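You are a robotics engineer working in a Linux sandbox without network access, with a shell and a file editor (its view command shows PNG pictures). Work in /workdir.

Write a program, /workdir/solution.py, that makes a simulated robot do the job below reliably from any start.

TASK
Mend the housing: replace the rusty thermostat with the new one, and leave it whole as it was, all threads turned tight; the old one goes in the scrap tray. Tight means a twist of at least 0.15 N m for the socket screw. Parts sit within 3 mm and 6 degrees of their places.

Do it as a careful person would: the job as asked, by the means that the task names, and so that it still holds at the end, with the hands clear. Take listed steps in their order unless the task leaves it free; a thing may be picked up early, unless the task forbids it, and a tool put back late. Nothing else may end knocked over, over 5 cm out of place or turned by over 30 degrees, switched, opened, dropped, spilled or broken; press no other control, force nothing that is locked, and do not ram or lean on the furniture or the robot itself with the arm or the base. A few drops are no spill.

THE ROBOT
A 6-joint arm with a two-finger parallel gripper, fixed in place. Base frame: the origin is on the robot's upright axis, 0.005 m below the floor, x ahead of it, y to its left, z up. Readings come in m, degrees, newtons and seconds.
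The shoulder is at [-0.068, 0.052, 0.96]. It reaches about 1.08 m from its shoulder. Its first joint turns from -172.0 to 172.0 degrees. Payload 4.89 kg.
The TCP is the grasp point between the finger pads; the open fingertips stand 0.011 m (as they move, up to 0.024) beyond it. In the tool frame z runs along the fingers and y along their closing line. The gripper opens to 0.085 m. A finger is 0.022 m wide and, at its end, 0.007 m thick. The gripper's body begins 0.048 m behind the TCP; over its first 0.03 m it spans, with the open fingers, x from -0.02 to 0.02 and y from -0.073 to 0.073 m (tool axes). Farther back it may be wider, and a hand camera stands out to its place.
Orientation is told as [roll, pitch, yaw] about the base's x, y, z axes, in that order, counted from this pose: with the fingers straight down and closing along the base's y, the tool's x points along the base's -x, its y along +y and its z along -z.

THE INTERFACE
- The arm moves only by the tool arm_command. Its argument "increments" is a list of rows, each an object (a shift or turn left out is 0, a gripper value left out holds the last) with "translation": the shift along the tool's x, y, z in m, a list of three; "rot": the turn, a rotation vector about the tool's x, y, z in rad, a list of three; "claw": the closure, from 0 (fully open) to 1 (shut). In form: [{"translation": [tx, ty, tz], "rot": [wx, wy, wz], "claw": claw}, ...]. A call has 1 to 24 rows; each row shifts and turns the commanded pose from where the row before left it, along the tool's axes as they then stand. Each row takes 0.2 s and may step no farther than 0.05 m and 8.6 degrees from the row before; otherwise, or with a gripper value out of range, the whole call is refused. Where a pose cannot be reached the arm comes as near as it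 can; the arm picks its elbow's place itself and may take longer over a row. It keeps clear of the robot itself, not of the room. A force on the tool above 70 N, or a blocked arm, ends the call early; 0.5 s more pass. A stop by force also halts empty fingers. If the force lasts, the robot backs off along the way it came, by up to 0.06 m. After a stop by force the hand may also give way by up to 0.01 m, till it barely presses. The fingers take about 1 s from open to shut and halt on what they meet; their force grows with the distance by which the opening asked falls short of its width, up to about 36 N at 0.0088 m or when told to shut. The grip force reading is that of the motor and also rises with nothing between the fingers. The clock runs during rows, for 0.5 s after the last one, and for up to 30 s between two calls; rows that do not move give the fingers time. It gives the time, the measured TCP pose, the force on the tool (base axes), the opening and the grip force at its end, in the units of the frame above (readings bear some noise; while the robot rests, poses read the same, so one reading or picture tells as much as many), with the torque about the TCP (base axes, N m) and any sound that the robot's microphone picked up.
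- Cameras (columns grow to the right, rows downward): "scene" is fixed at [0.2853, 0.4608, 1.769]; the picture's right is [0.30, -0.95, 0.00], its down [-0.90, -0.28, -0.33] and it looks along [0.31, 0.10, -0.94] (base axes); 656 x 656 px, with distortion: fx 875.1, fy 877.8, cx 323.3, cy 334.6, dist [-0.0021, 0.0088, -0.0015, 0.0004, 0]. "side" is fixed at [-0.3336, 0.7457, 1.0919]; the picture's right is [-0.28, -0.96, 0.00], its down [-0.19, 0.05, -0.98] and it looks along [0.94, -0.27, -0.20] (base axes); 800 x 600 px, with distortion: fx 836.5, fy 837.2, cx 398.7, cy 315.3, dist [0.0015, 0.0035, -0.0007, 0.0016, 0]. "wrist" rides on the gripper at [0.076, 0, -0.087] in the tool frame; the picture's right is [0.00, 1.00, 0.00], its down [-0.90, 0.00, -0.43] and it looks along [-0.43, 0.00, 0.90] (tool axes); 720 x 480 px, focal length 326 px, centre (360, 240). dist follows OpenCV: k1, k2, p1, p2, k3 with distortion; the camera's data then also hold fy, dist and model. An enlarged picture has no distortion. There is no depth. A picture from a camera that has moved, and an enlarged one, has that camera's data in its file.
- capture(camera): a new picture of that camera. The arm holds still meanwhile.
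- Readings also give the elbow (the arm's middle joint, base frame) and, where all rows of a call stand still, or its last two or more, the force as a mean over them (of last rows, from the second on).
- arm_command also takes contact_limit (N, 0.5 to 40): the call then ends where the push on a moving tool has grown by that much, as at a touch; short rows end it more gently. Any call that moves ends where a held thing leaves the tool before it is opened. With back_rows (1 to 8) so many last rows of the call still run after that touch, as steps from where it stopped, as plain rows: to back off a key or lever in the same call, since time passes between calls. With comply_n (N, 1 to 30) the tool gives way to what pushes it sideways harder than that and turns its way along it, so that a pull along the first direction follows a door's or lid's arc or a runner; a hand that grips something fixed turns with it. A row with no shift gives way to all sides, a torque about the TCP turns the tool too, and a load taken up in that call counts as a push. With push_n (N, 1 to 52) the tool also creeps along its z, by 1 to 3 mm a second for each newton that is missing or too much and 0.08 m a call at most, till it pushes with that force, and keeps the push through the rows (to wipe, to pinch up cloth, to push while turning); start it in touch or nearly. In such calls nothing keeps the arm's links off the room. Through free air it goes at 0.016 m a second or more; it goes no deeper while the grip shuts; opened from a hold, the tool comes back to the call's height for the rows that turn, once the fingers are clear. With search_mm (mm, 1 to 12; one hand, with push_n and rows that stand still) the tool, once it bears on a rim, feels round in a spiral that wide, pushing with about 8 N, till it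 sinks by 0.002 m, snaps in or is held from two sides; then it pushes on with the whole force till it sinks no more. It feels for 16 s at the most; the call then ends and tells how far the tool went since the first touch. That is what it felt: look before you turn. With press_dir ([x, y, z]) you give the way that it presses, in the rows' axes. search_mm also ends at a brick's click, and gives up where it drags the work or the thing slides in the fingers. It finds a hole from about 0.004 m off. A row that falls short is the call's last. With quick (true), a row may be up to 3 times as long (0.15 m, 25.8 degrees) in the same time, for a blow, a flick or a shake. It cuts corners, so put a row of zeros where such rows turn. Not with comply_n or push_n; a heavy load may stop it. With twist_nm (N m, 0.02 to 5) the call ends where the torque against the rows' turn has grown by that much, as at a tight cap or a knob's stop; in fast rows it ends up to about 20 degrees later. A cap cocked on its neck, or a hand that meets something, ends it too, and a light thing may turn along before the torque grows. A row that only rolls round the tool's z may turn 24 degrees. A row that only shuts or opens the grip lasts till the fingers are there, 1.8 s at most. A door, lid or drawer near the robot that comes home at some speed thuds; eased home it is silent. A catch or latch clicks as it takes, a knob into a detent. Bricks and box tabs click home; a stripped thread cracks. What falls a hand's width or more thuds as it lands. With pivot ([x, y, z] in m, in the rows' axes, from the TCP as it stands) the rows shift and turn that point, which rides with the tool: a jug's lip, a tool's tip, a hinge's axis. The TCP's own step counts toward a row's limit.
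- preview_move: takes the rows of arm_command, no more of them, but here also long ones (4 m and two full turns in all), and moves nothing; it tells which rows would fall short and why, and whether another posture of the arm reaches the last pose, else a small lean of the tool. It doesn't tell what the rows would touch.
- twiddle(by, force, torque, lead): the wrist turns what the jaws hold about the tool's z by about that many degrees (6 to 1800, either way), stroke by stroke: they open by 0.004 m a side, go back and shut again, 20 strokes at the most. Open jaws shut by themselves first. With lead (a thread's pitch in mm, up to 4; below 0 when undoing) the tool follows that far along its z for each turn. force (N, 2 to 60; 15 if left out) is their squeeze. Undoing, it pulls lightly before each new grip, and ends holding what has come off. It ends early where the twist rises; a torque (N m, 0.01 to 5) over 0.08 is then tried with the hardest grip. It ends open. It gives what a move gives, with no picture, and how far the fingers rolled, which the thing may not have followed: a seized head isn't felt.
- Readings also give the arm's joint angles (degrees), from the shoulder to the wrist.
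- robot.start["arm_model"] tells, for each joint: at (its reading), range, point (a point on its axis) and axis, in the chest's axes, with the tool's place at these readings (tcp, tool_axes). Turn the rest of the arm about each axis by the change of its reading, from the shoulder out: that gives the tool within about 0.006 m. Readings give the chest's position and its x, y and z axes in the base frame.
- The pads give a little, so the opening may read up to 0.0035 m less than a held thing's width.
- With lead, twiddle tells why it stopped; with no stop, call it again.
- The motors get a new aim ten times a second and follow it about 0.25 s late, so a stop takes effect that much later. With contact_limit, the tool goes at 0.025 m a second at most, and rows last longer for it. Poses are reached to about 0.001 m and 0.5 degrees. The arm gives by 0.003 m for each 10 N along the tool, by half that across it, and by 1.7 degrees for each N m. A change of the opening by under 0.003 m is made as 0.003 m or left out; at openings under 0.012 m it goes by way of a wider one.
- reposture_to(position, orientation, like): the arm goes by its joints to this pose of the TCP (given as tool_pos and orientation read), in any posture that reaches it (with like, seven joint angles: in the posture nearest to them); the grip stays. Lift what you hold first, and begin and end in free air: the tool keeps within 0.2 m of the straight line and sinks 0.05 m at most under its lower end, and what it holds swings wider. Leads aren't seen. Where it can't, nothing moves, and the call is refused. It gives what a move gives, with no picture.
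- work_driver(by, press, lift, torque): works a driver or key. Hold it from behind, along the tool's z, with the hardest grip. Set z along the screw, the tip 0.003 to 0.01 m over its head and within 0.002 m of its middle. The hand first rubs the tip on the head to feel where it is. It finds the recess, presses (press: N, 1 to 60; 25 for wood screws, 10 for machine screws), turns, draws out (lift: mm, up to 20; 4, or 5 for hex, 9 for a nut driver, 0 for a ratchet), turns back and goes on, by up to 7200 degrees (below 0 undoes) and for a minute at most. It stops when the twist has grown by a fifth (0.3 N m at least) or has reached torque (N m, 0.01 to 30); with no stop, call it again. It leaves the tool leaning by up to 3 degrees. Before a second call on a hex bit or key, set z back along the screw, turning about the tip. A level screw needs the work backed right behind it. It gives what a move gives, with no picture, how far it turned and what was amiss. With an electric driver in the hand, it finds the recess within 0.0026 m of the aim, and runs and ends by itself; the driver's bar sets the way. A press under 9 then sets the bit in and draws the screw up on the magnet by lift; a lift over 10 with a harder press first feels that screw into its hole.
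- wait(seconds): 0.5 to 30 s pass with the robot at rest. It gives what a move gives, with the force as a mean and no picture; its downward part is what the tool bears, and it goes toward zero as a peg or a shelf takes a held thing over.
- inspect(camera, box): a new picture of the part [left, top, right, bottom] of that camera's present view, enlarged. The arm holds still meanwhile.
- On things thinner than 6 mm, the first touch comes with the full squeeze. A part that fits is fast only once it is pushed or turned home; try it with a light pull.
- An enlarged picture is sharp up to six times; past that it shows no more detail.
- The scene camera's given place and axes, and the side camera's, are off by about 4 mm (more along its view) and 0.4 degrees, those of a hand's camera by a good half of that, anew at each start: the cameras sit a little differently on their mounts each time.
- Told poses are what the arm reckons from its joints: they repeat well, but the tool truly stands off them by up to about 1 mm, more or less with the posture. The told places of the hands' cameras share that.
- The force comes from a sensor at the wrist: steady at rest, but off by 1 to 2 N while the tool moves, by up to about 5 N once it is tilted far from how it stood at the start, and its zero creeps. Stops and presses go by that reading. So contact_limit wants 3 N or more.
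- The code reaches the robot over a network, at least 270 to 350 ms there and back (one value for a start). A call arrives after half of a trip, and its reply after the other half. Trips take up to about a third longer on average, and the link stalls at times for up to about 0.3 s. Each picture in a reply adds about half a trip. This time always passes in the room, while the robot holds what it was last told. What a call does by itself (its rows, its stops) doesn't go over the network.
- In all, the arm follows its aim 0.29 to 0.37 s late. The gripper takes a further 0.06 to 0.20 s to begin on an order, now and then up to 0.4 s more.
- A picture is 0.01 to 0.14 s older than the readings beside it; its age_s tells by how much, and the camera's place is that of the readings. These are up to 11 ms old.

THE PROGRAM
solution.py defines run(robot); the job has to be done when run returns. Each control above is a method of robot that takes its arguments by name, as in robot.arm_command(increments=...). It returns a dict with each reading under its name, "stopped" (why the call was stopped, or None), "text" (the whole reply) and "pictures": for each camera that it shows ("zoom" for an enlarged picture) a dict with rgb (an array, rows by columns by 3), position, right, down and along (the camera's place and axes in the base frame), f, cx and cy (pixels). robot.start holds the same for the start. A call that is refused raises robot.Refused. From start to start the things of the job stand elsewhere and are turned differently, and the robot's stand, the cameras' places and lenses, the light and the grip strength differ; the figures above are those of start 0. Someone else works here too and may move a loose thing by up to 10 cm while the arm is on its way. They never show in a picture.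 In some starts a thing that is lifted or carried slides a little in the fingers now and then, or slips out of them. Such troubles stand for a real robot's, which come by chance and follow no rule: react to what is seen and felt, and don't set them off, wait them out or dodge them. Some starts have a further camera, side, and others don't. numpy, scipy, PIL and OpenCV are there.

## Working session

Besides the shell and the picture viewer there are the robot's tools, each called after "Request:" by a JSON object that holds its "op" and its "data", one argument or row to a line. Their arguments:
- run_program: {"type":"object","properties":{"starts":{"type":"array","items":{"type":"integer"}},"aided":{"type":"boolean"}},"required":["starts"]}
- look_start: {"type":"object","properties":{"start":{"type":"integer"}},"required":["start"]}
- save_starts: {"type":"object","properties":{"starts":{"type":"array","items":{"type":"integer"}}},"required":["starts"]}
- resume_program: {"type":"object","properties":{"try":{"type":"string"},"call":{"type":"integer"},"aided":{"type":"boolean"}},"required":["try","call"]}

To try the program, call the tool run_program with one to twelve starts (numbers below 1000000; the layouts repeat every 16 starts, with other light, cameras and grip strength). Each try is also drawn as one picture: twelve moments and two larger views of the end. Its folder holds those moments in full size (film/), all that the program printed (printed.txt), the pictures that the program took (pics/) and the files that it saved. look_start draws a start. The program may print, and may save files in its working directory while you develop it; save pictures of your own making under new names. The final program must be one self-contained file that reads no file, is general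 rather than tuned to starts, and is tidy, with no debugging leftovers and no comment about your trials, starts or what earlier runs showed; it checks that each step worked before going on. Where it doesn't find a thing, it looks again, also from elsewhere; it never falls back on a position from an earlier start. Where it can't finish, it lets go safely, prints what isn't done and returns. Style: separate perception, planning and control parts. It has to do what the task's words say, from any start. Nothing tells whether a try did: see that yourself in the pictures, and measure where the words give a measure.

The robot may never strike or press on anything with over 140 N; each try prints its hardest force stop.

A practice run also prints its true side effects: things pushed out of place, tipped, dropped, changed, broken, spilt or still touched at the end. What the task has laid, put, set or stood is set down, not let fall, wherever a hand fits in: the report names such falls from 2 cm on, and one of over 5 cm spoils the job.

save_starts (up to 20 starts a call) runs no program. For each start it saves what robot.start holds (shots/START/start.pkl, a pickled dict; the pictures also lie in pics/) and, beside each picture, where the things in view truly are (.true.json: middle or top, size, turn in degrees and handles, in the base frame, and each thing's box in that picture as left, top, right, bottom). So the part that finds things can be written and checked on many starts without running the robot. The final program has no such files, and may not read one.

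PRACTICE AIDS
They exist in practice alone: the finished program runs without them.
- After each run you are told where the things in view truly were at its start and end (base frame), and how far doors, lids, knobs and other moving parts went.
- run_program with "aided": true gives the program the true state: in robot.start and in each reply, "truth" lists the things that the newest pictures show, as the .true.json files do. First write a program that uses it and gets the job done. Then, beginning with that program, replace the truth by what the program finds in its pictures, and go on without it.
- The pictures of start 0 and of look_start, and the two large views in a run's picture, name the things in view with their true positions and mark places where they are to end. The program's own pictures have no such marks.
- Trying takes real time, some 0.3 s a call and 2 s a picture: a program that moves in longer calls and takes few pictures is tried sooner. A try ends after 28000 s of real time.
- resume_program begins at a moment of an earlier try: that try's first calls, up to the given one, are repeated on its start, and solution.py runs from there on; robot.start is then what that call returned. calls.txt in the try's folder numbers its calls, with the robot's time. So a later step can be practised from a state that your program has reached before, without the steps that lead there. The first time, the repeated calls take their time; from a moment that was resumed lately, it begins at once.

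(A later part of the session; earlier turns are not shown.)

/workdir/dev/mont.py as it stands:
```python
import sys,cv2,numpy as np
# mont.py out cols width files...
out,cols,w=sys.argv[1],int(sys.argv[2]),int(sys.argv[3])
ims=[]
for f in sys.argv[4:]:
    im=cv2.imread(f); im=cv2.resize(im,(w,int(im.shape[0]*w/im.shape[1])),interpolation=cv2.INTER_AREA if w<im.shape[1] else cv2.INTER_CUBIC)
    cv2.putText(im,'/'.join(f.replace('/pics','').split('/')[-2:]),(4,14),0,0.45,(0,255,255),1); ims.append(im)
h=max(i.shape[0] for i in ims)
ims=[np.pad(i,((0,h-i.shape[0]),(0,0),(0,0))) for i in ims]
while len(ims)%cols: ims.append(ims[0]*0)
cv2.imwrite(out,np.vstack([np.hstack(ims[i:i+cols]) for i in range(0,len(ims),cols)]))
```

```bash
cd /workdir && ls runs/012_start17 runs/012_start17/pics && cat runs/012_start17/printed.txt | head -30 && cat shots/0/pics/*scene.true.json
```

```text
runs/012_start17:
c0.pkl
c0.png
calls.txt
film
film.png
h0.pkl
h0.png
h180.pkl
h180.png
h90.pkl
h90.png
n0.pkl
n0.png
n1.pkl
n1.png
n1f.pkl
n1f.png
n2.pkl
n2.png
ov.pkl
ov.png
pics
printed.txt
s0.pkl
s0.png
s0f.pkl
s0f.png
s180.pkl
s180.png
s90.pkl
s90.png
s90f.pkl
s90f.png
sc.pkl
sc.png
solution.py

runs/012_start17/pics:
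000_scene.json
000_scene.png
000_side.json
000_side.png
000_wrist.json
000_wrist.png
002_wrist.json
002_wrist.png
005_zoom.json
005_zoom.png
007_zoom.json
007_zoom.png
010_zoom.json
010_zoom.png
012_zoom.json
012_zoom.png
013_wrist.json
013_wrist.png
016_zoom.json
016_zoom.png
017_wrist.json
017_wrist.png
019_zoom.json
019_zoom.png
024_zoom.json
024_zoom.png
033_scene.json
033_scene.png
036_zoom.json
036_zoom.png
039_zoom.json
039_zoom.png
040_wrist.json
040_wrist.png
043_zoom.json
043_zoom.png
[0.06, 0.0, 0.0] ['scene', 'wrist', 'side']
go [0.606  0.5687 0.996 ] err [ 0.5 -0.5  0.9] [0.0, 0.3, 37.9] F [-0.1, -0.1, -1.0] T [-0.01, -0.02, 0.02] w 0.0852 0.0 t 3.8 None []
go [0.669 0.618 0.916] err [ 0.4 -0.5  0.4] [-0.1, 0.3, 37.8] F [0.1, 0.3, -0.4] T [-0.05, 0.01, 0.01] w 0.0852 0.0 t 6.0 None []
go [0.6444 0.6495 0.906 ] err [ 0.4 -1.4  0.6] [-0.1, 0.2, 128.2] F [0.2, 0.0, -0.1] T [0.0, 0.04, 0.0] w 0.0852 0.1 t 10.0 None []
go [0.7539 0.5321 0.906 ] err [ 0.6 -1.4  1.2] [-0.1, 0.1, 128.0] F [0.2, 0.1, 0.6] T [-0.04, 0.04, 0.0] w 0.0852 0.1 t 12.5 None []
go [0.7785 0.5005 0.906 ] err [ 0.3 -0.9  1.3] [-0.1, 0.2, 37.8] F [0.0, 0.4, -0.1] T [-0.07, -0.01, 0.01] w 0.0852 0.1 t 16.4 None []
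go [0.8155 0.4533 0.906 ] err [-0.1 -1.3  1. ] [-0.3, -0.2, -52.1] F [-0.2, 0.1, 0.0] T [-0.02, -0.01, 0.0] w 0.0852 0.0 t 20.9 None []
go [0.6936 0.5865 0.906 ] err [ 0.3 -0.6  1.3] [-0.2, -0.3, -52.1] F [0.1, -0.2, -0.1] T [0.03, 0.03, 0.01] w 0.0852 0.2 t 23.9 None []
go [0.669 0.618 0.906] err [ 0.2 -1.3  0.4] [-0.2, 0.1, -52.1] F [0.2, 0.3, 0.4] T [-0.05, 0.03, 0.01] w 0.0 17.5 t 26.4 None []
go [0.6394 0.6558 0.906 ] err [-0.3 -0.9  0.1] [-0.2, 0.0, -52.1] F [0.3, 0.3, -0.1] T [-0.01, 0.04, 0.0] w 0.0 31.5 t 27.7 None []
go [0.6394 0.6558 0.848 ] err [ 0.3 -1.   0.3] [-0.1, 0.0, -52.1] F [0.0, 0.5, -0.5] T [-0.08, -0.01, 0.02] w 0.0 31.4 t 29.1 None []
go [0.6394 0.6558 0.834 ] err [ 0.1 -1.2  5.6] [0.0, -0.1, -52.1] F [0.1, 0.3, 0.3] T [-0.03, 0.0, 0.03] w 0.0 29.5 t 33.3 stopped in row 14: the force on the tool changed by as much as was asked; the commanded pose now lies on the row's line, as far along as the tool got []
stopped in row 14: the force on the tool changed by as much as was asked; the commanded pose now lies on the row's line, as far along as the tool got
TOUCH 0.10360000000000003
go [0.6394 0.6558 0.848 ] err [ 0.5  0.2 -0.8] [0.0, -0.1, -52.1] F [0.1, 0.6, 0.0] T [-0.07, 0.02, -0.01] w 0.0199 0.0 t 35.1 None []
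go [0.6394 0.6558 0.8325] err [ 0.6  0.2 -0.8] [0.0, -0.1, -52.1] F [-0.3, 0.2, 0.0] T [-0.02, -0.03, 0.04] w 0.0199 0.2 t 37.3 None []
rows [0.6398, 0.6558, 0.8317] err [ 0.4 -0.  -0.8] [0.0, 0.0, -52.1] F [-0.76, -0.2, 0.52] T [0.0, -0.06, 0.04] w 0.0132 39.2 t 39.2 None []
GRIP 39.2
rows [0.6399, 0.6559, 0.8319] err [ 0.5  0.1 -0.6] [0.0, 0.0, -52.1] F [-0.3, 0.08, 0.21] T [-0.08, -0.02, 0.01] w 0.0199 0.1 t 41.0 None []
go [0.6394 0.6558 0.916 ] err [ 0.3  0.3 -0.5] [0.0, 0.0, -52.1] F [-0.2, -0.2, -0.3] T [0.03, -0.03, 0.01] w 0.0199 0.0 t 42.6 None []
go [0.528 0.585 0.916] err [ 0.1  0.3 -0.1] [0.2, -0.2, 38.1] F [0.3, 0.6, -0.3] T [-0.09, 0.05, 0.02] w 0.04 0.1 t 46.7 None []
go [0.528 0.585 0.856] err [ 0.7  0.3 -0.6] [0.2, -0.1, 37.9] F [-0.1, 0.1, 0.4] T [0.0, -0.01, 0.02] w 0.04 0.0 t 48.0 None []
go [0.528 0.585 0.906] err [ 0.3  0.1 -0.2] [0.2, -0.1, 37.9] F [-0.2, 0.4, 0.0] T [-0.05, -0.02, 0.01] w 0.04 0.0 t 50.0 None []
go [0.5711 0.5298 0.906 ] err [ 0.2  0.3 -0.7] [-0.1, 0.1, -51.9] F [0.0, -0.1, -0.3] T [-0.01, 0.0, 0.0] w 0.04 0.1 t 54.5 None []
{"time_s": 0.0, "things": [{"name": "new thermostat", "centre": [0.675, 0.446, 0.773], "size": [0.055, 0.055, 0.057], "yaw": -41.0, "tilt": 0, "foot_top_z": [0.745, 0.802], "box": [410, 288, 456, 331]}, {"name": "water outlet", "centre": [0.66, 0.583, 0.839], "size": [0.12, 0.072, 0.072], "yaw": -52.0, "tilt": 0, "foot_top_z": [0.803, 0.875], "box": [272, 242, 369, 308]}, {"name": "socket screw", "centre": [0.631, 0.62, 0.81], "size": [0.013, 0.013, 0.028], "yaw": -52.0, "tilt": 0, "foot_top_z": [0.796, 0.824], "box": [276, 282, 288, 295]}, {"name": "socket screw", "centre": [0.69, 0.545, 0.81], "size": [0.013, 0.013, 0.028], "yaw": -52.0, "tilt": 0, "foot_top_z": [0.796, 0.824], "box": [354, 255, 365, 269]},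 {"name": "rusty thermostat", "centre": [0.66, 0.583, 0.797], "size": [0.055, 0.055, 0.057], "yaw": -52.0, "tilt": 0, "foot_top_z": [0.769, 0.826], "box": [313, 262, 330, 268]}, {"name": "scrap", "top": [0.498, 0.706, 0.749], "size": [0.134, 0.104], "yaw": -34.0}]}
```

```bash
cd /workdir && d=runs/012_start17 && python3 dev/mont.py pics/m.png 3 640 $d/ov.png $d/h90.png $d/h180.png $d/h0.png $d/s180.png $d/s90.png $d/s0.png $d/s90f.png $d/c0.png $d/n0.png $d/n1.png $d/n2.png
```

```text
(no output)
```

View /workdir/pics/m.png

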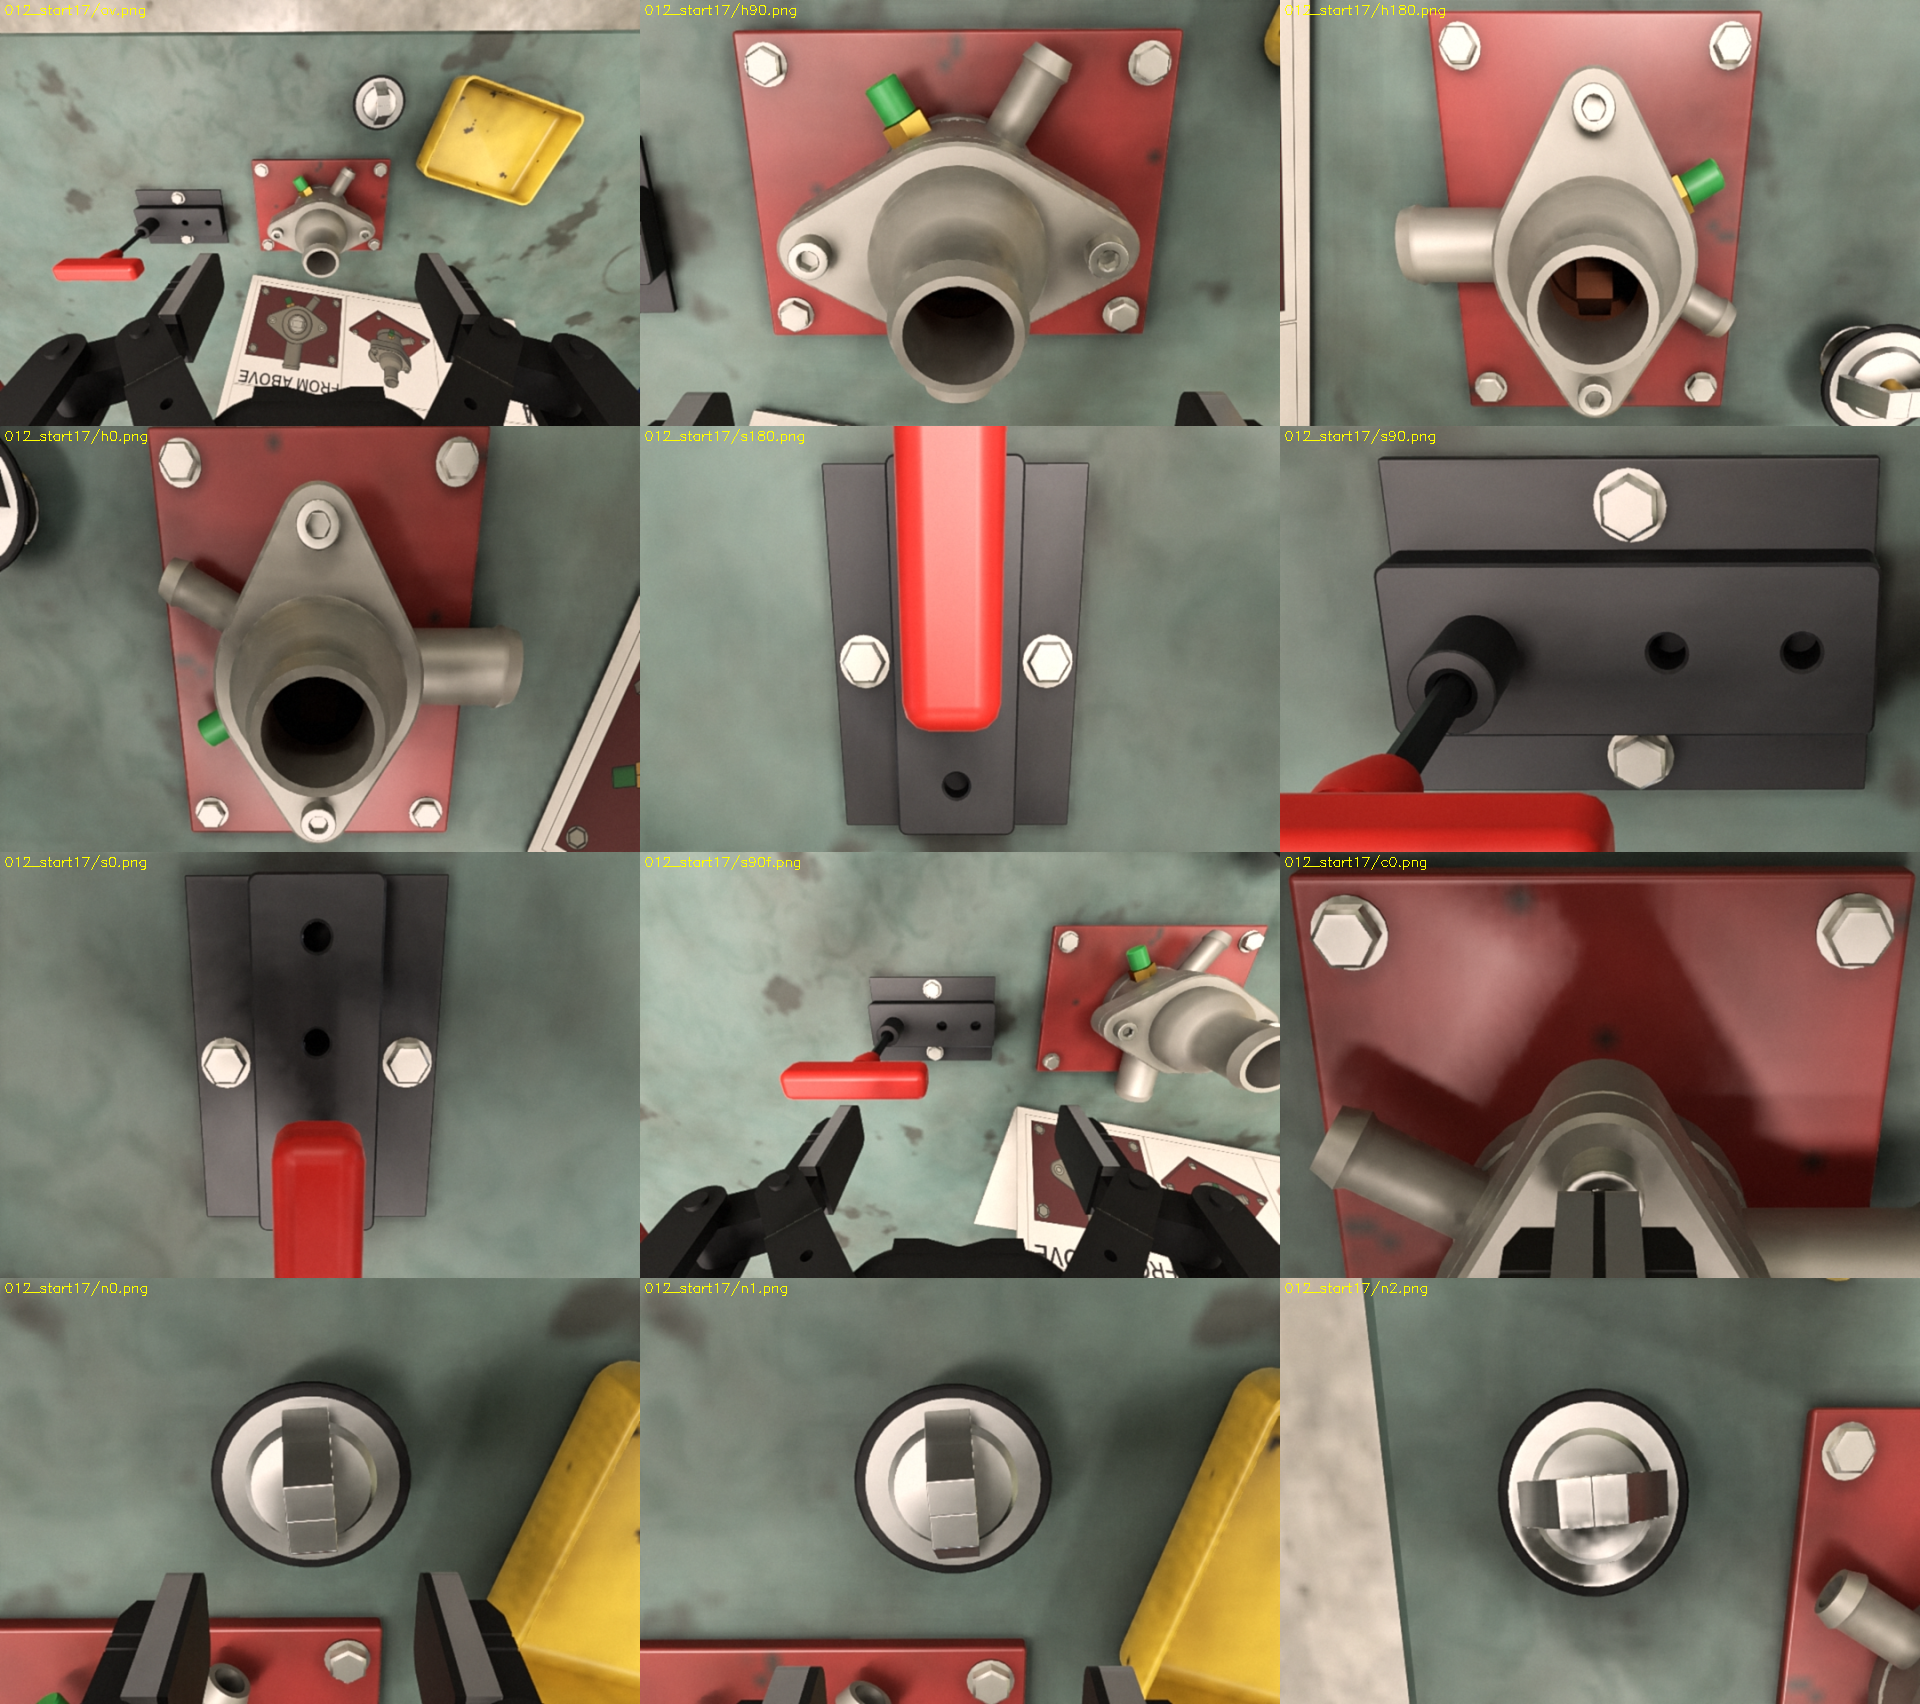

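```bash
cd /workdir && python3 dev/mont.py pics/m.png 3 640 runs/012_start*/ov.png && python3 dev/mont.py pics/m2.png 3 640 runs/012_start*/h90.png && python3 dev/mont.py pics/m3.png 3 640 runs/012_start*/s90.png
```

```text
(no output)
```

View /workdir/pics/m.png

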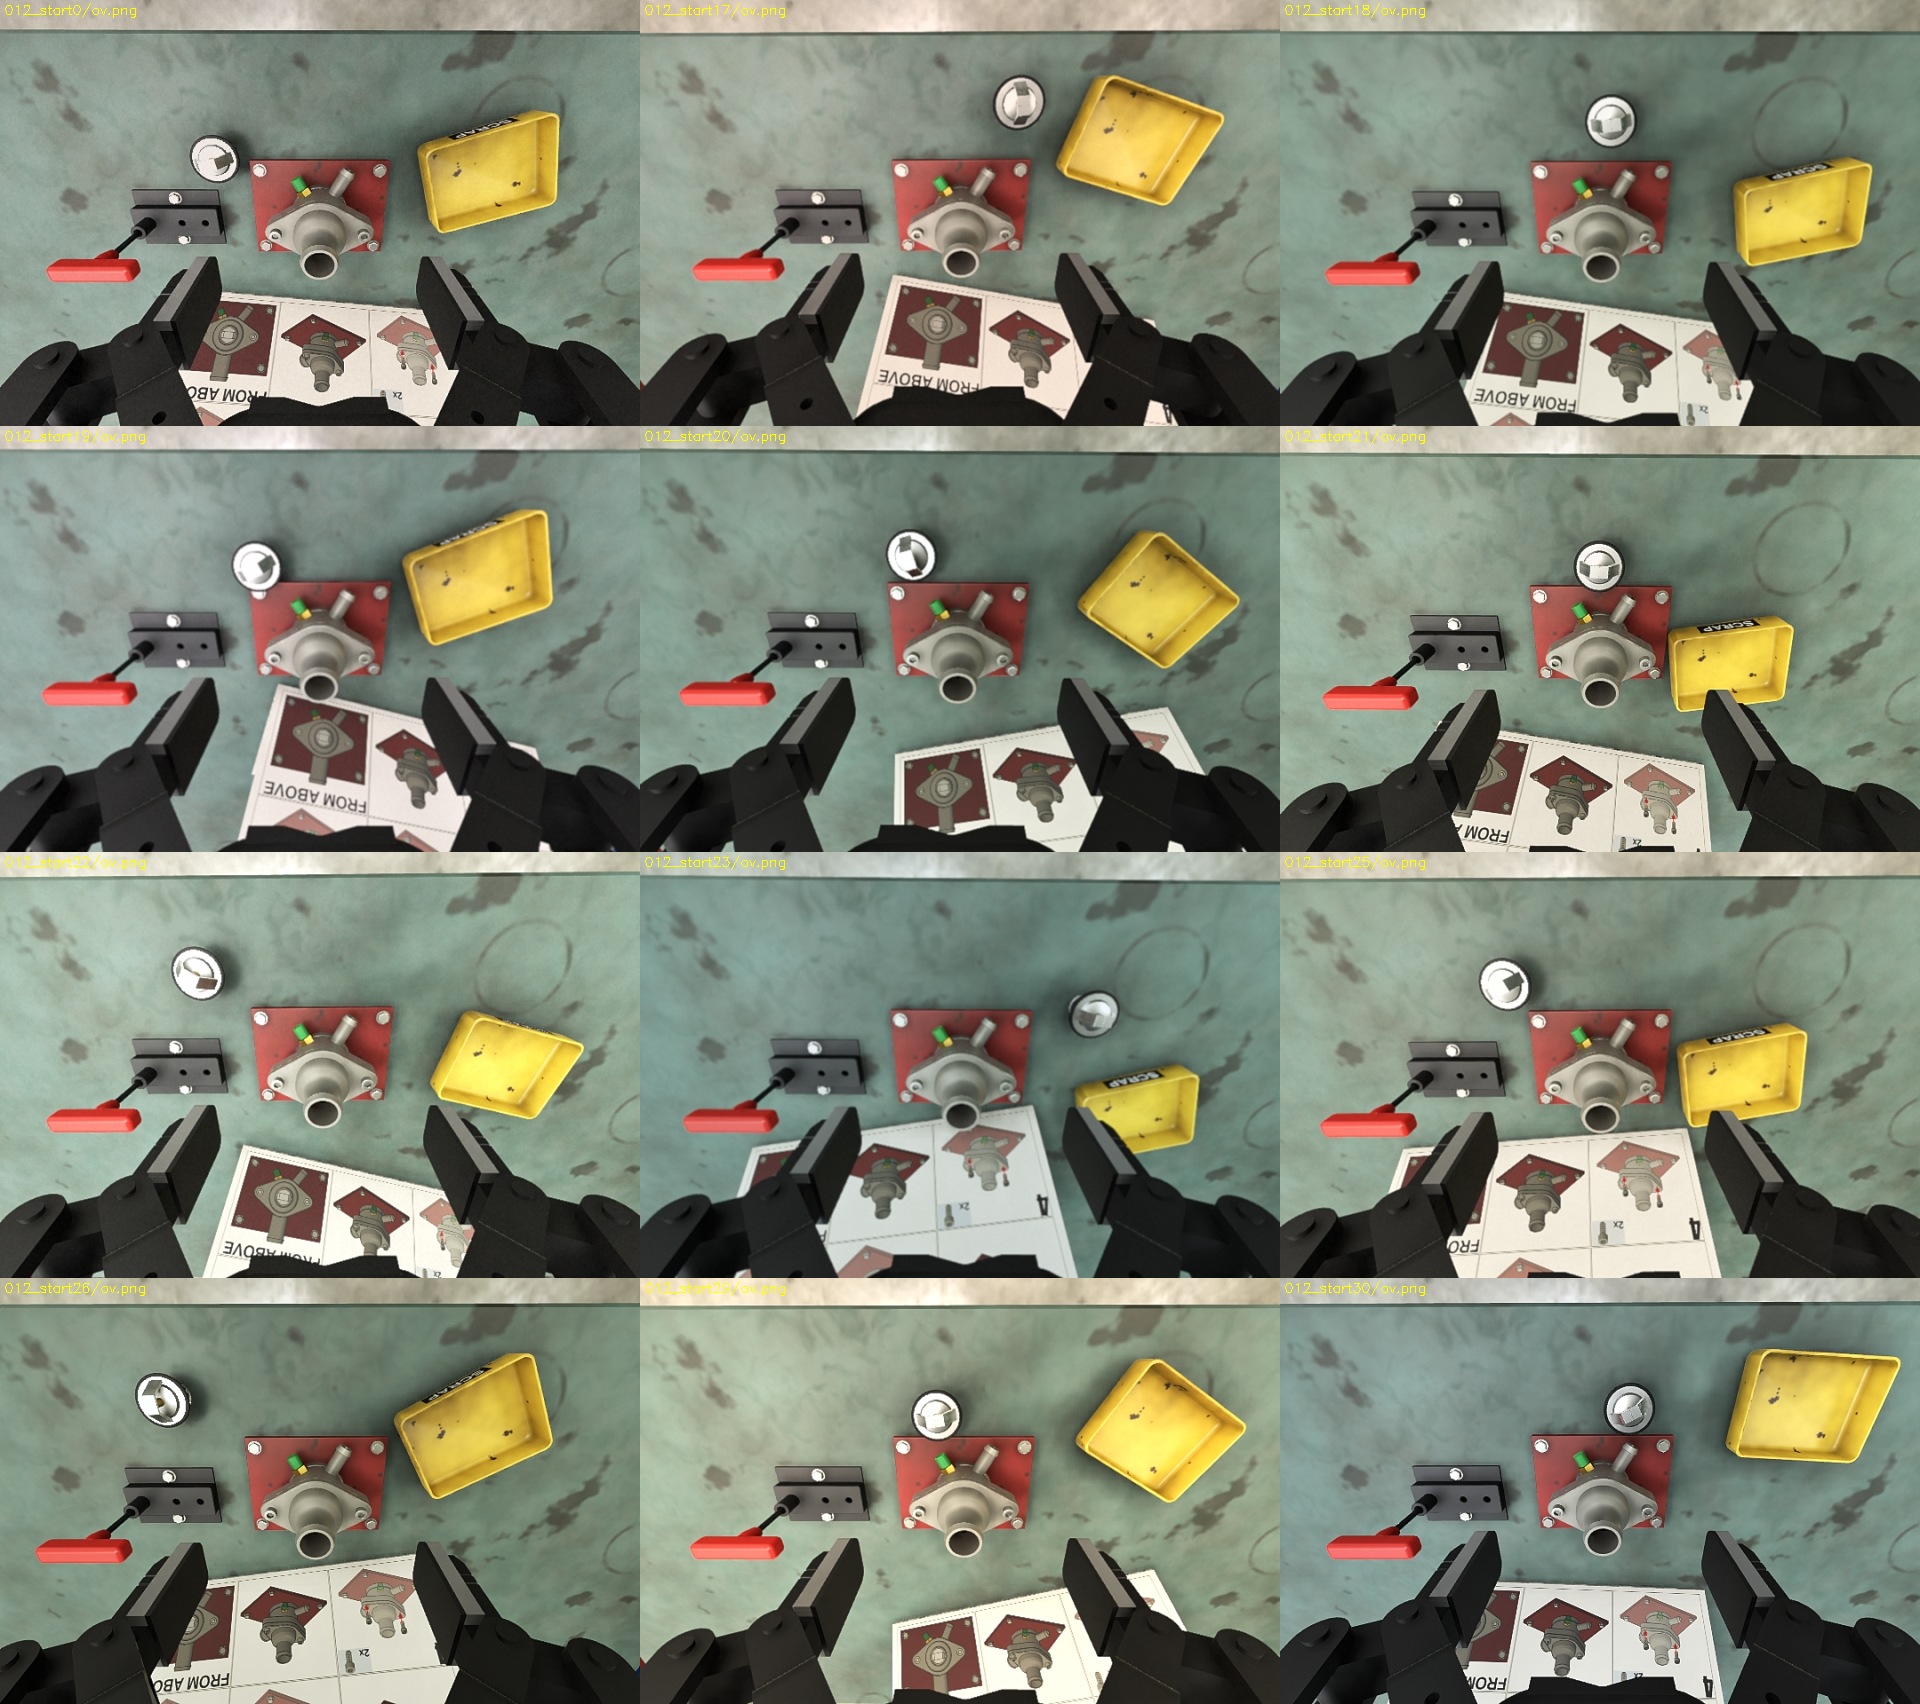

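View /workdir/pics/m2.png

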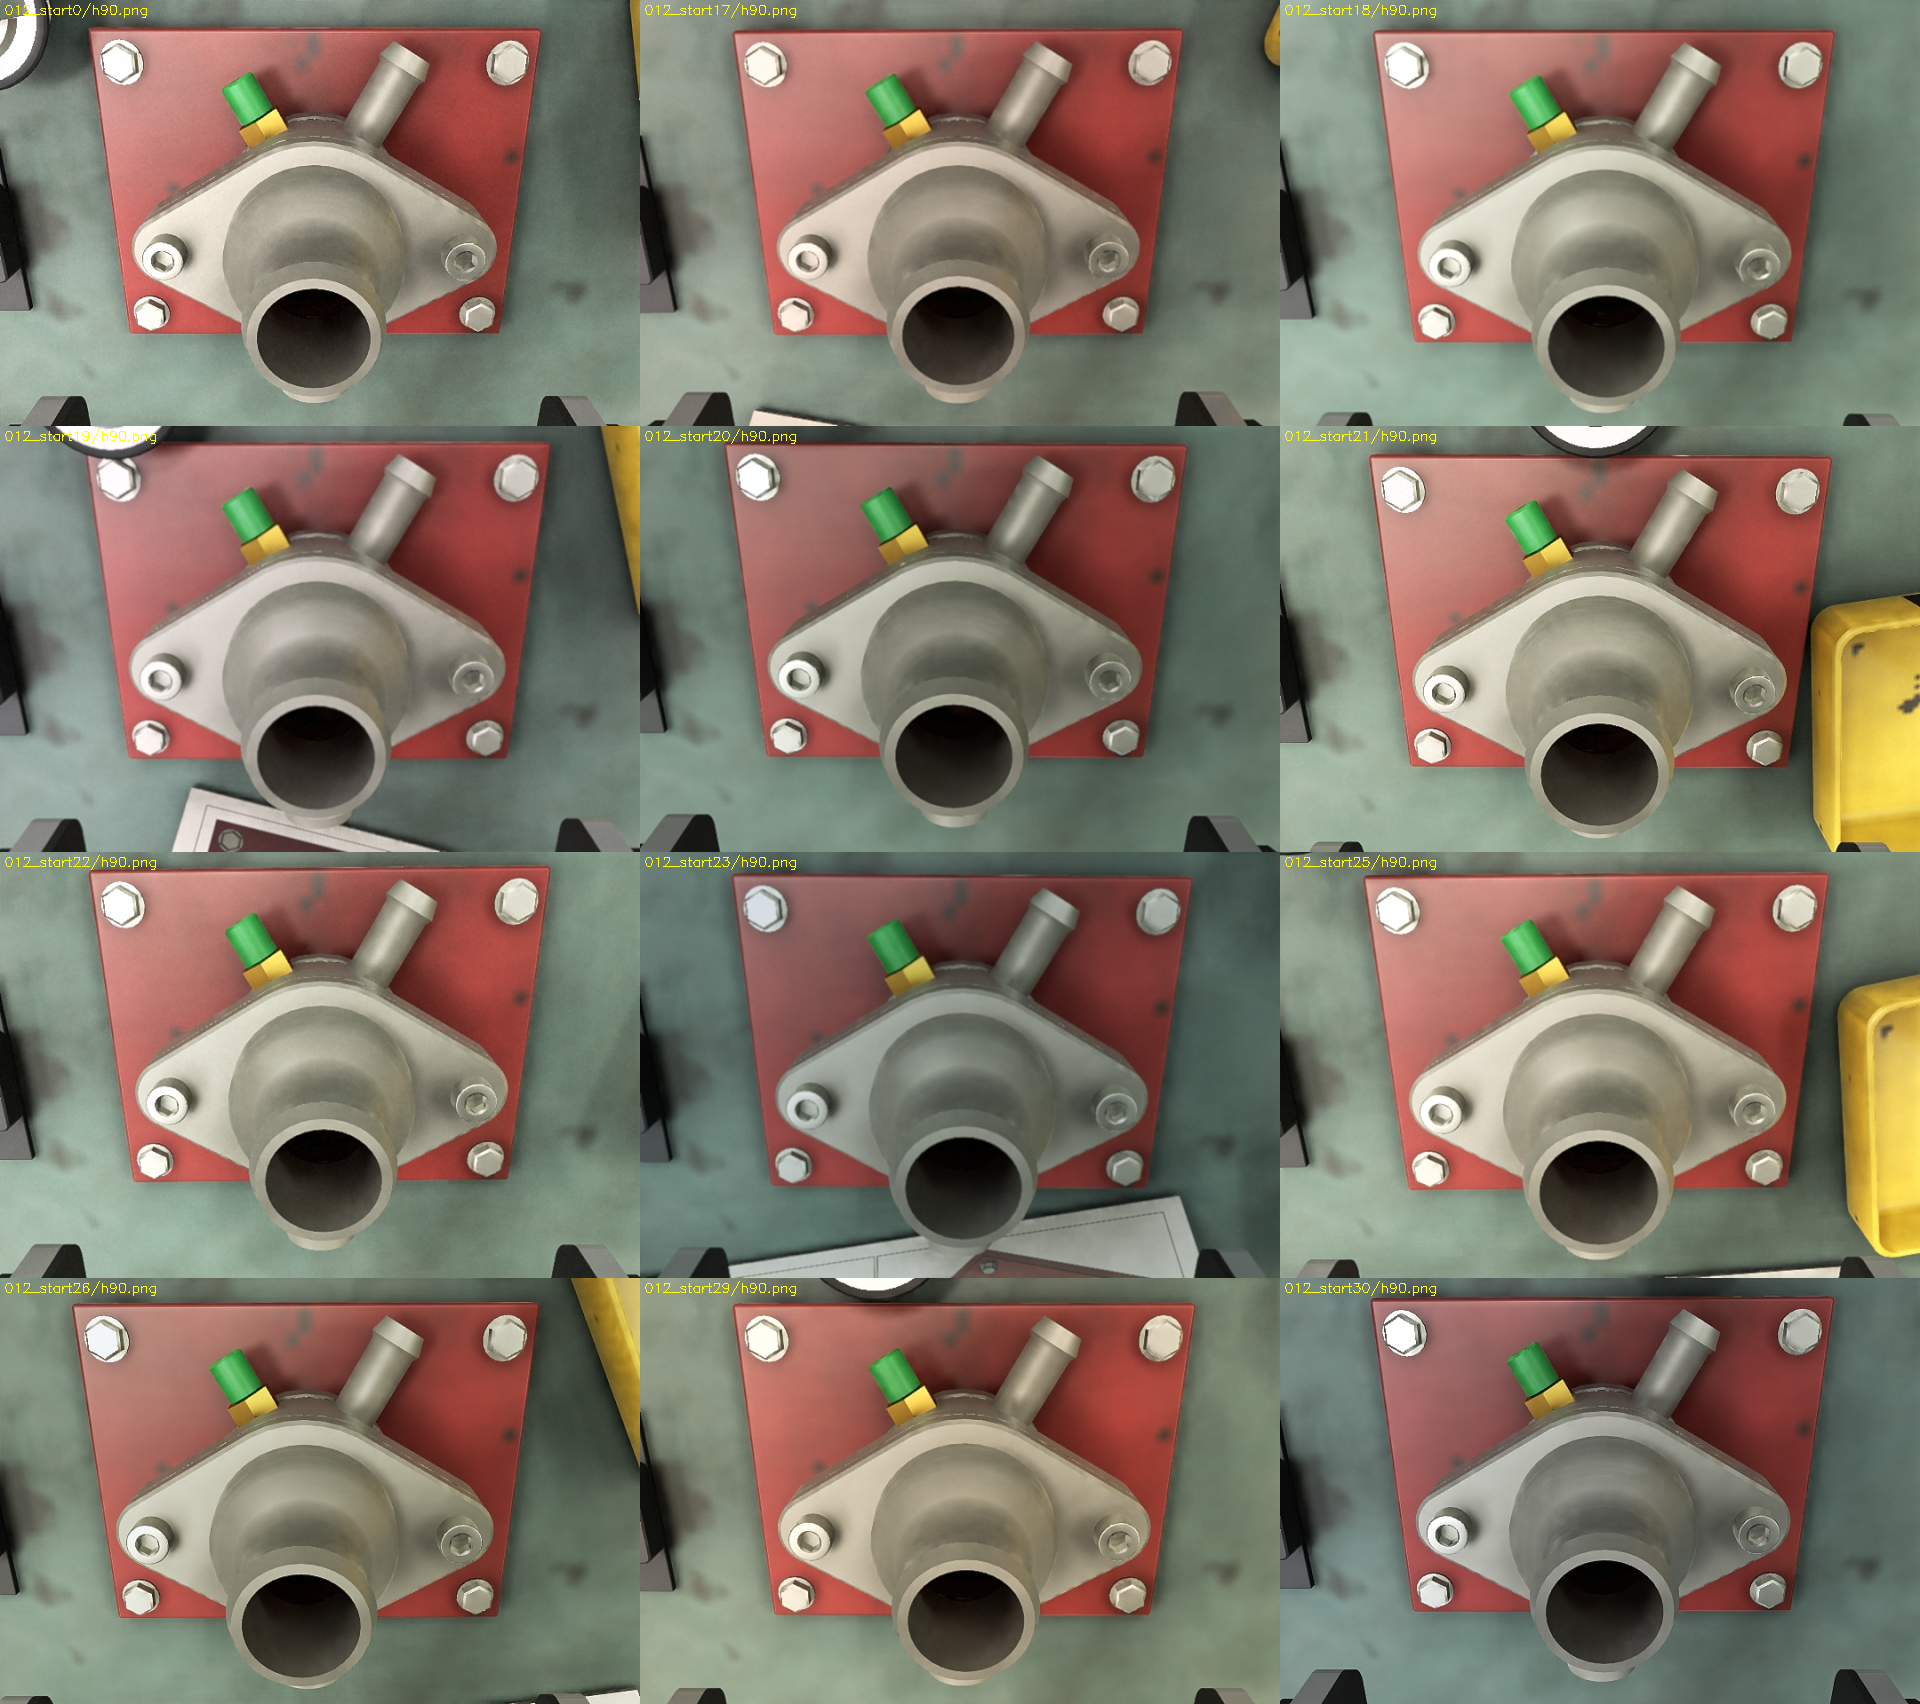

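View /workdir/pics/m3.png

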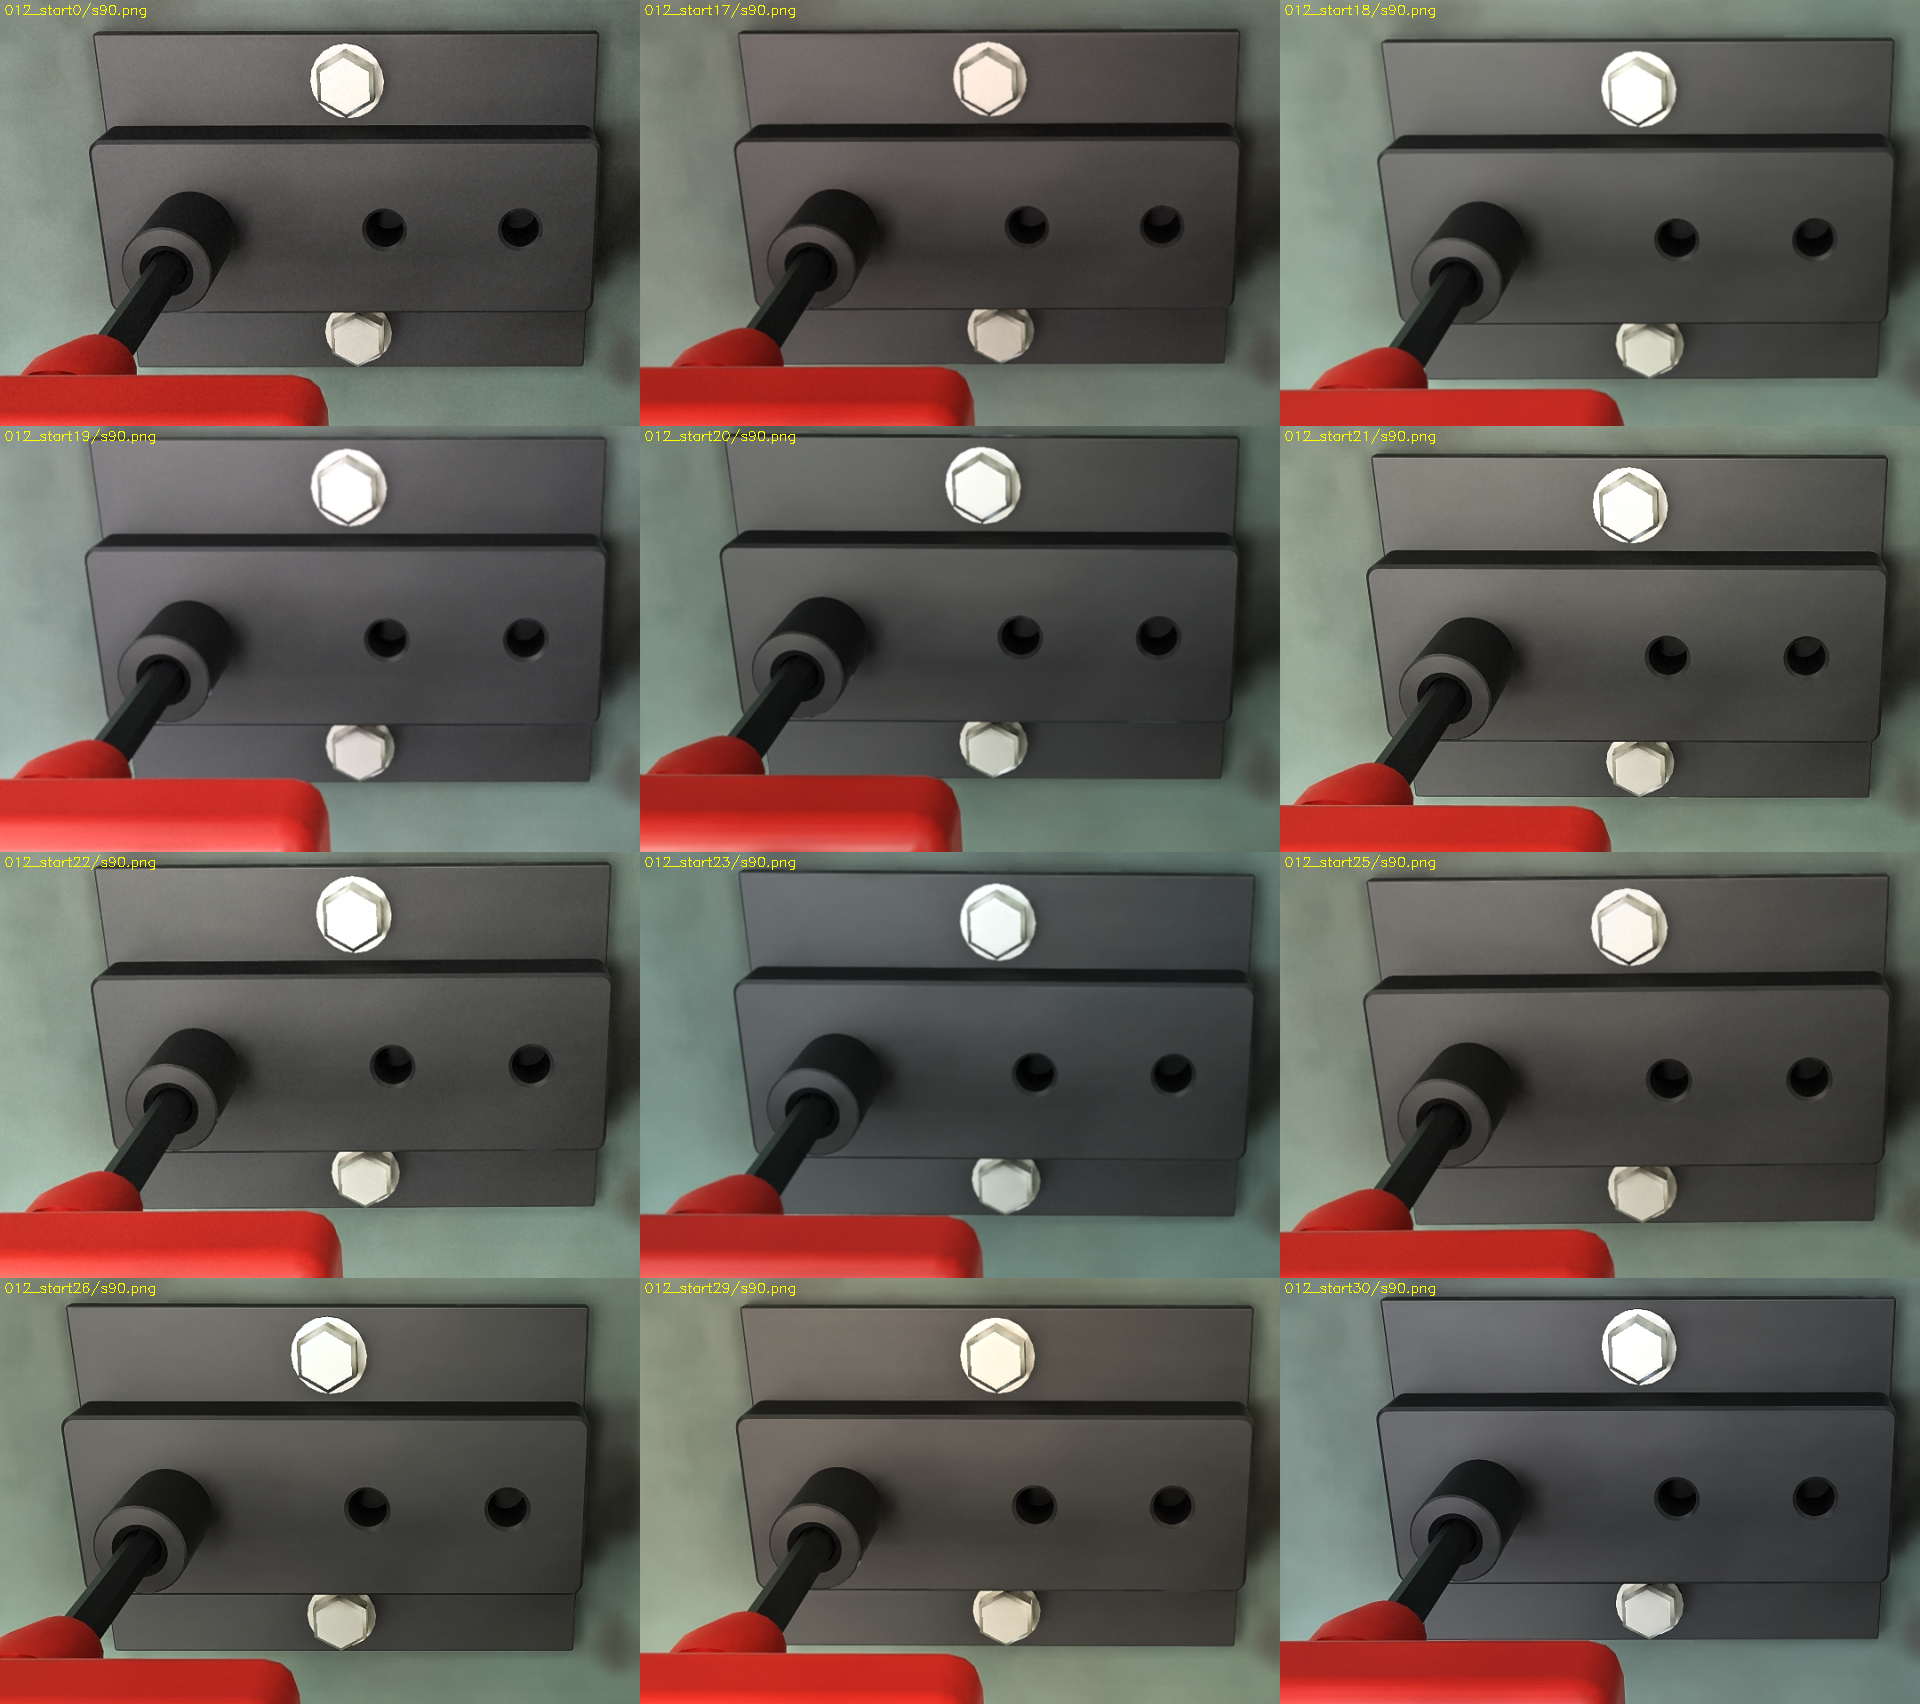

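```bash
cd /workdir && head -c 1500 runs/012_start17/calls.txt; echo; cat runs/012_start17/pics/005_zoom.json; echo; python3 -c "
import pickle
d=pickle.load(open('runs/012_start17/h90.pkl','rb'))
print({k:v for k,v in d['pic'].items() if k!='rgb'}, d['tool'])
for t in d['truth']: print(t)
d=pickle.load(open('runs/012_start17/s90f.pkl','rb'))
print({k:v for k,v in d['pic'].items() if k!='rgb'}, d['tool'])
for t in d['truth']: print(t)
d=pickle.load(open('shots/0/start.pkl','rb'))
print({k:v for k,v in d['pictures']['scene'].items() if k!='rgb'})
print(d['arm_model'])
"; cat dev/mont.py
```

```text
1 3.8 s arm_command
2 4.2 s capture
3 6.0 s arm_command
4 6.4 s inspect
5 10.0 s arm_command
6 10.4 s inspect
7 12.5 s arm_command
8 12.9 s inspect
9 16.4 s arm_command
10 16.8 s inspect
11 17.3 s capture
12 20.9 s arm_command
13 21.2 s inspect
14 21.8 s capture
15 23.9 s arm_command
16 24.3 s inspect
17 26.4 s arm_command
18 27.7 s arm_command
19 29.1 s arm_command
20 29.4 s inspect
21 33.3 s arm_command
22 35.1 s arm_command
23 37.3 s arm_command
24 39.2 s arm_command
25 41.0 s arm_command
26 42.6 s arm_command
27 43.1 s capture
28 46.7 s arm_command
29 48.0 s arm_command
30 48.5 s inspect
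31 50.0 s arm_command
32 50.4 s inspect
33 50.9 s capture
34 54.5 s arm_command
35 54.8 s inspect

{"position": [0.6095, 0.5697, 1.003], "right": [-0.6131, 0.79, -0.0004], "down": [0.7143, 0.5546, 0.4268], "along": [0.3374, 0.2615, -0.9044], "f": 735.8, "cx": 355.5, "cy": 340.3, "age_s": 0.114}
{'position': array([0.6095, 0.5697, 1.003 ]), 'right': array([-6.131e-01,  7.900e-01, -4.000e-04]), 'down': array([0.7143, 0.5546, 0.4268]), 'along': array([ 0.3374,  0.2615, -0.9044]), 'f': 735.8, 'cx': 355.5, 'cy': 340.3, 'age_s': 0.114} ([0.6694, 0.6175, 0.9164], [-0.1, 0.3, 37.8])
{'name': 'new thermostat', 'centre': [0.528, 0.585, 0.765], 'size': [0.055, 0.055, 0.057], 'yaw': 42.0, 'tilt': 0, 'foot_top_z': [0.736, 0.793]}
{'name': 'water outlet', 'centre': [0.669, 0.618, 0.83], 'size': [0.12, 0.072, 0.072], 'yaw': -52.0, 'tilt': 0, 'foot_top_z': [0.794, 0.866]}
{'name': 'socket screw', 'centre': [0.639, 0.656, 0.801], 'size': [0.013, 0.013, 0.028], 'yaw': -52.0, 'tilt': 0, 'foot_top_z': [0.787, 0.815]}
{'name': 'socket screw', 'centre': [0.698, 0.58, 0.801], 'size': [0.013, 0.013, 0.028], 'yaw': -52.0, 'tilt': 0, 'foot_top_z': [0.787, 0.815]}
{'name': 'rusty thermostat', 'centre': [0.669, 0.618, 0.789], 'size': [0.055, 0.055, 0.057], 'yaw': -52.0, 'tilt': 0, 'foot_top_z': [0.76, 0.817]}
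{'name': 'scrap', 'top': [0.479, 0.72, 0.74], 'size': [0.134, 0.104], 'yaw': -69.0}
{'name': 'hex key', 'centre': [0.816, 0.455, 0.809], 'size': [0.08, 0.018, 0.11], 'yaw': -52.0, 'tilt': 0, 'foot_top_z': [0.754, 0.864]}
{'name': 'leaflet', 'centre': [0.813, 0.837, 0.869], 'size': [0.42, 0.193, 0.265], 'yaw': -65.0, 'tilt': 0, 'foot_top_z': [0.736, 1.002]}
{'name': 'scrap tray', 'centre': [0.479, 0.72, 0.754], 'size': [0.14, 0.11, 0.035], 'yaw': -69.0, 'tilt': 0, 'foot_top_z': [0.736, 0.771]}
{'position': array([0.7188, 0.452 , 0.9941]), 'right': array([-0.6138,  0.7895, -0.0008]), 'down': array([0.7134, 0.5549, 0.4279]), 'along': array([ 0.3383,  0.2622, -0.9038]), 'f': 326.5, 'cx': 360.0, 'cy': 240.0, 'age_s': 0.095} ([0.7788, 0.4996, 0.9073], [-0.1, 0.2, 37.8])
{'name': 'new thermostat', 'centre': [0.528, 0.585, 0.765], 'size': [0.055, 0.055, 0.057], 'yaw': 42.0, 'tilt': 0, 'foot_top_z': [0.736, 0.793]}
{'name': 'water outlet', 'centre': [0.669, 0.618, 0.83], 'size': [0.12, 0.072, 0.072], 'yaw': -52.0, 'tilt': 0, 'foot_top_z': [0.794, 0.866]}
{'name': 'socket screw', 'centre': [0.639, 0.656, 0.801], 'size': [0.013, 0.013, 0.028], 'yaw': -52.0, 'tilt': 0, 'foot_top_z': [0.787, 0.815]}
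{'name': 'socket screw', 'centre': [0.698, 0.58, 0.801], 'size': [0.013, 0.013, 0.028], 'yaw': -52.0, 'tilt': 0, 'foot_top_z': [0.787, 0.815]}
{'name': 'scrap', 'top': [0.479, 0.72, 0.74], 'size': [0.134, 0.104], 'yaw': -69.0}
{'name': 'hex key', 'centre': [0.816, 0.455, 0.809], 'size': [0.08, 0.018, 0.11], 'yaw': -52.0, 'tilt': 0, 'foot_top_z': [0.754, 0.864]}
{'name': 'leaflet', 'centre': [0.813, 0.837, 0.869], 'size': [0.42, 0.193, 0.265], 'yaw': -65.0, 'tilt': 0, 'foot_top_z': [0.736, 1.002]}
{'name': 'scrap tray', 'centre': [0.479, 0.72, 0.754], 'size': [0.14, 0.11, 0.035], 'yaw': -69.0, 'tilt': 0, 'foot_top_z': [0.736, 0.771]}
{'position': array([0.2853, 0.4608, 1.769 ]), 'right': array([ 0.3014, -0.9535,  0.    ]), 'down': array([-0.901 , -0.2848, -0.3271]), 'along': array([ 0.3119,  0.0986, -0.945 ]), 'f': 875.1, 'cx': 323.3, 'cy': 334.6, 'fy': 877.8, 'dist': array([-0.0021,  0.0088, -0.0015,  0.0004,  0.    ]), 'model': 'radial', 'age_s': 0.047}
{'at': [67.75, -7.92, 0.0, 113.36, 105.45, 89.95, 67.79], 'range': [[-170.0, 170.0], [-95.0, 112.0], [0.0, 0.0], [2.0, 164.0], [-66.0, 273.0], [-170.0, 170.0], [-175.0, 175.0]], 'point': [[0.06, 0.0, 0.0], [-0.0677, 0.0522, 0.0], [-0.0677, 0.0522, 0.0], [0.0314, -0.0515, 0.421], [0.1744, 0.2982, 0.3165], [0.0569, 0.3463, 0.3165], [0.0946, 0.4389, 0.2165]], 'axis': [[0.0, 0.0, 1.0], [-0.9256, 0.3786, 0.0], [0.0, 0.0, 0.0], [-0.9256, 0.3786, 0.0], [0.9256, -0.3786, 0.0], [-0.3786, -0.9256, 0.0], [-0.0008, 0.0004, -1.0]], 'slides': [False, False, False, False, False, False, False], 'tcp': [0.0945, 0.4389, 0.0745], 'tool_axes': [[-1.0, 0.0007, 0.0008], [0.0007, 1.0, 0.0004], [-0.0008, 0.0004, -1.0]]}
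import sys,cv2,numpy as np
# mont.py out cols width files...
out,cols,w=sys.argv[1],int(sys.argv[2]),int(sys.argv[3])
ims=[]
for f in sys.argv[4:]:
    im=cv2.imread(f); im=cv2.resize(im,(w,int(im.shape[0]*w/im.shape[1])),interpolation=cv2.INTER_AREA if w<im.shape[1] else cv2.INTER_CUBIC)
    cv2.putText(im,'/'.join(f.replace('/pics','').split('/')[-2:]),(4,14),0,0.45,(0,255,255),1); ims.append(im)
h=max(i.shape[0] for i in ims)
ims=[np.pad(i,((0,h-i.shape[0]),(0,0),(0,0))) for i in ims]
while len(ims)%cols: ims.append(ims[0]*0)
cv2.imwrite(out,np.vstack([np.hstack(ims[i:i+cols]) for i in range(0,len(ims),cols)]))
```

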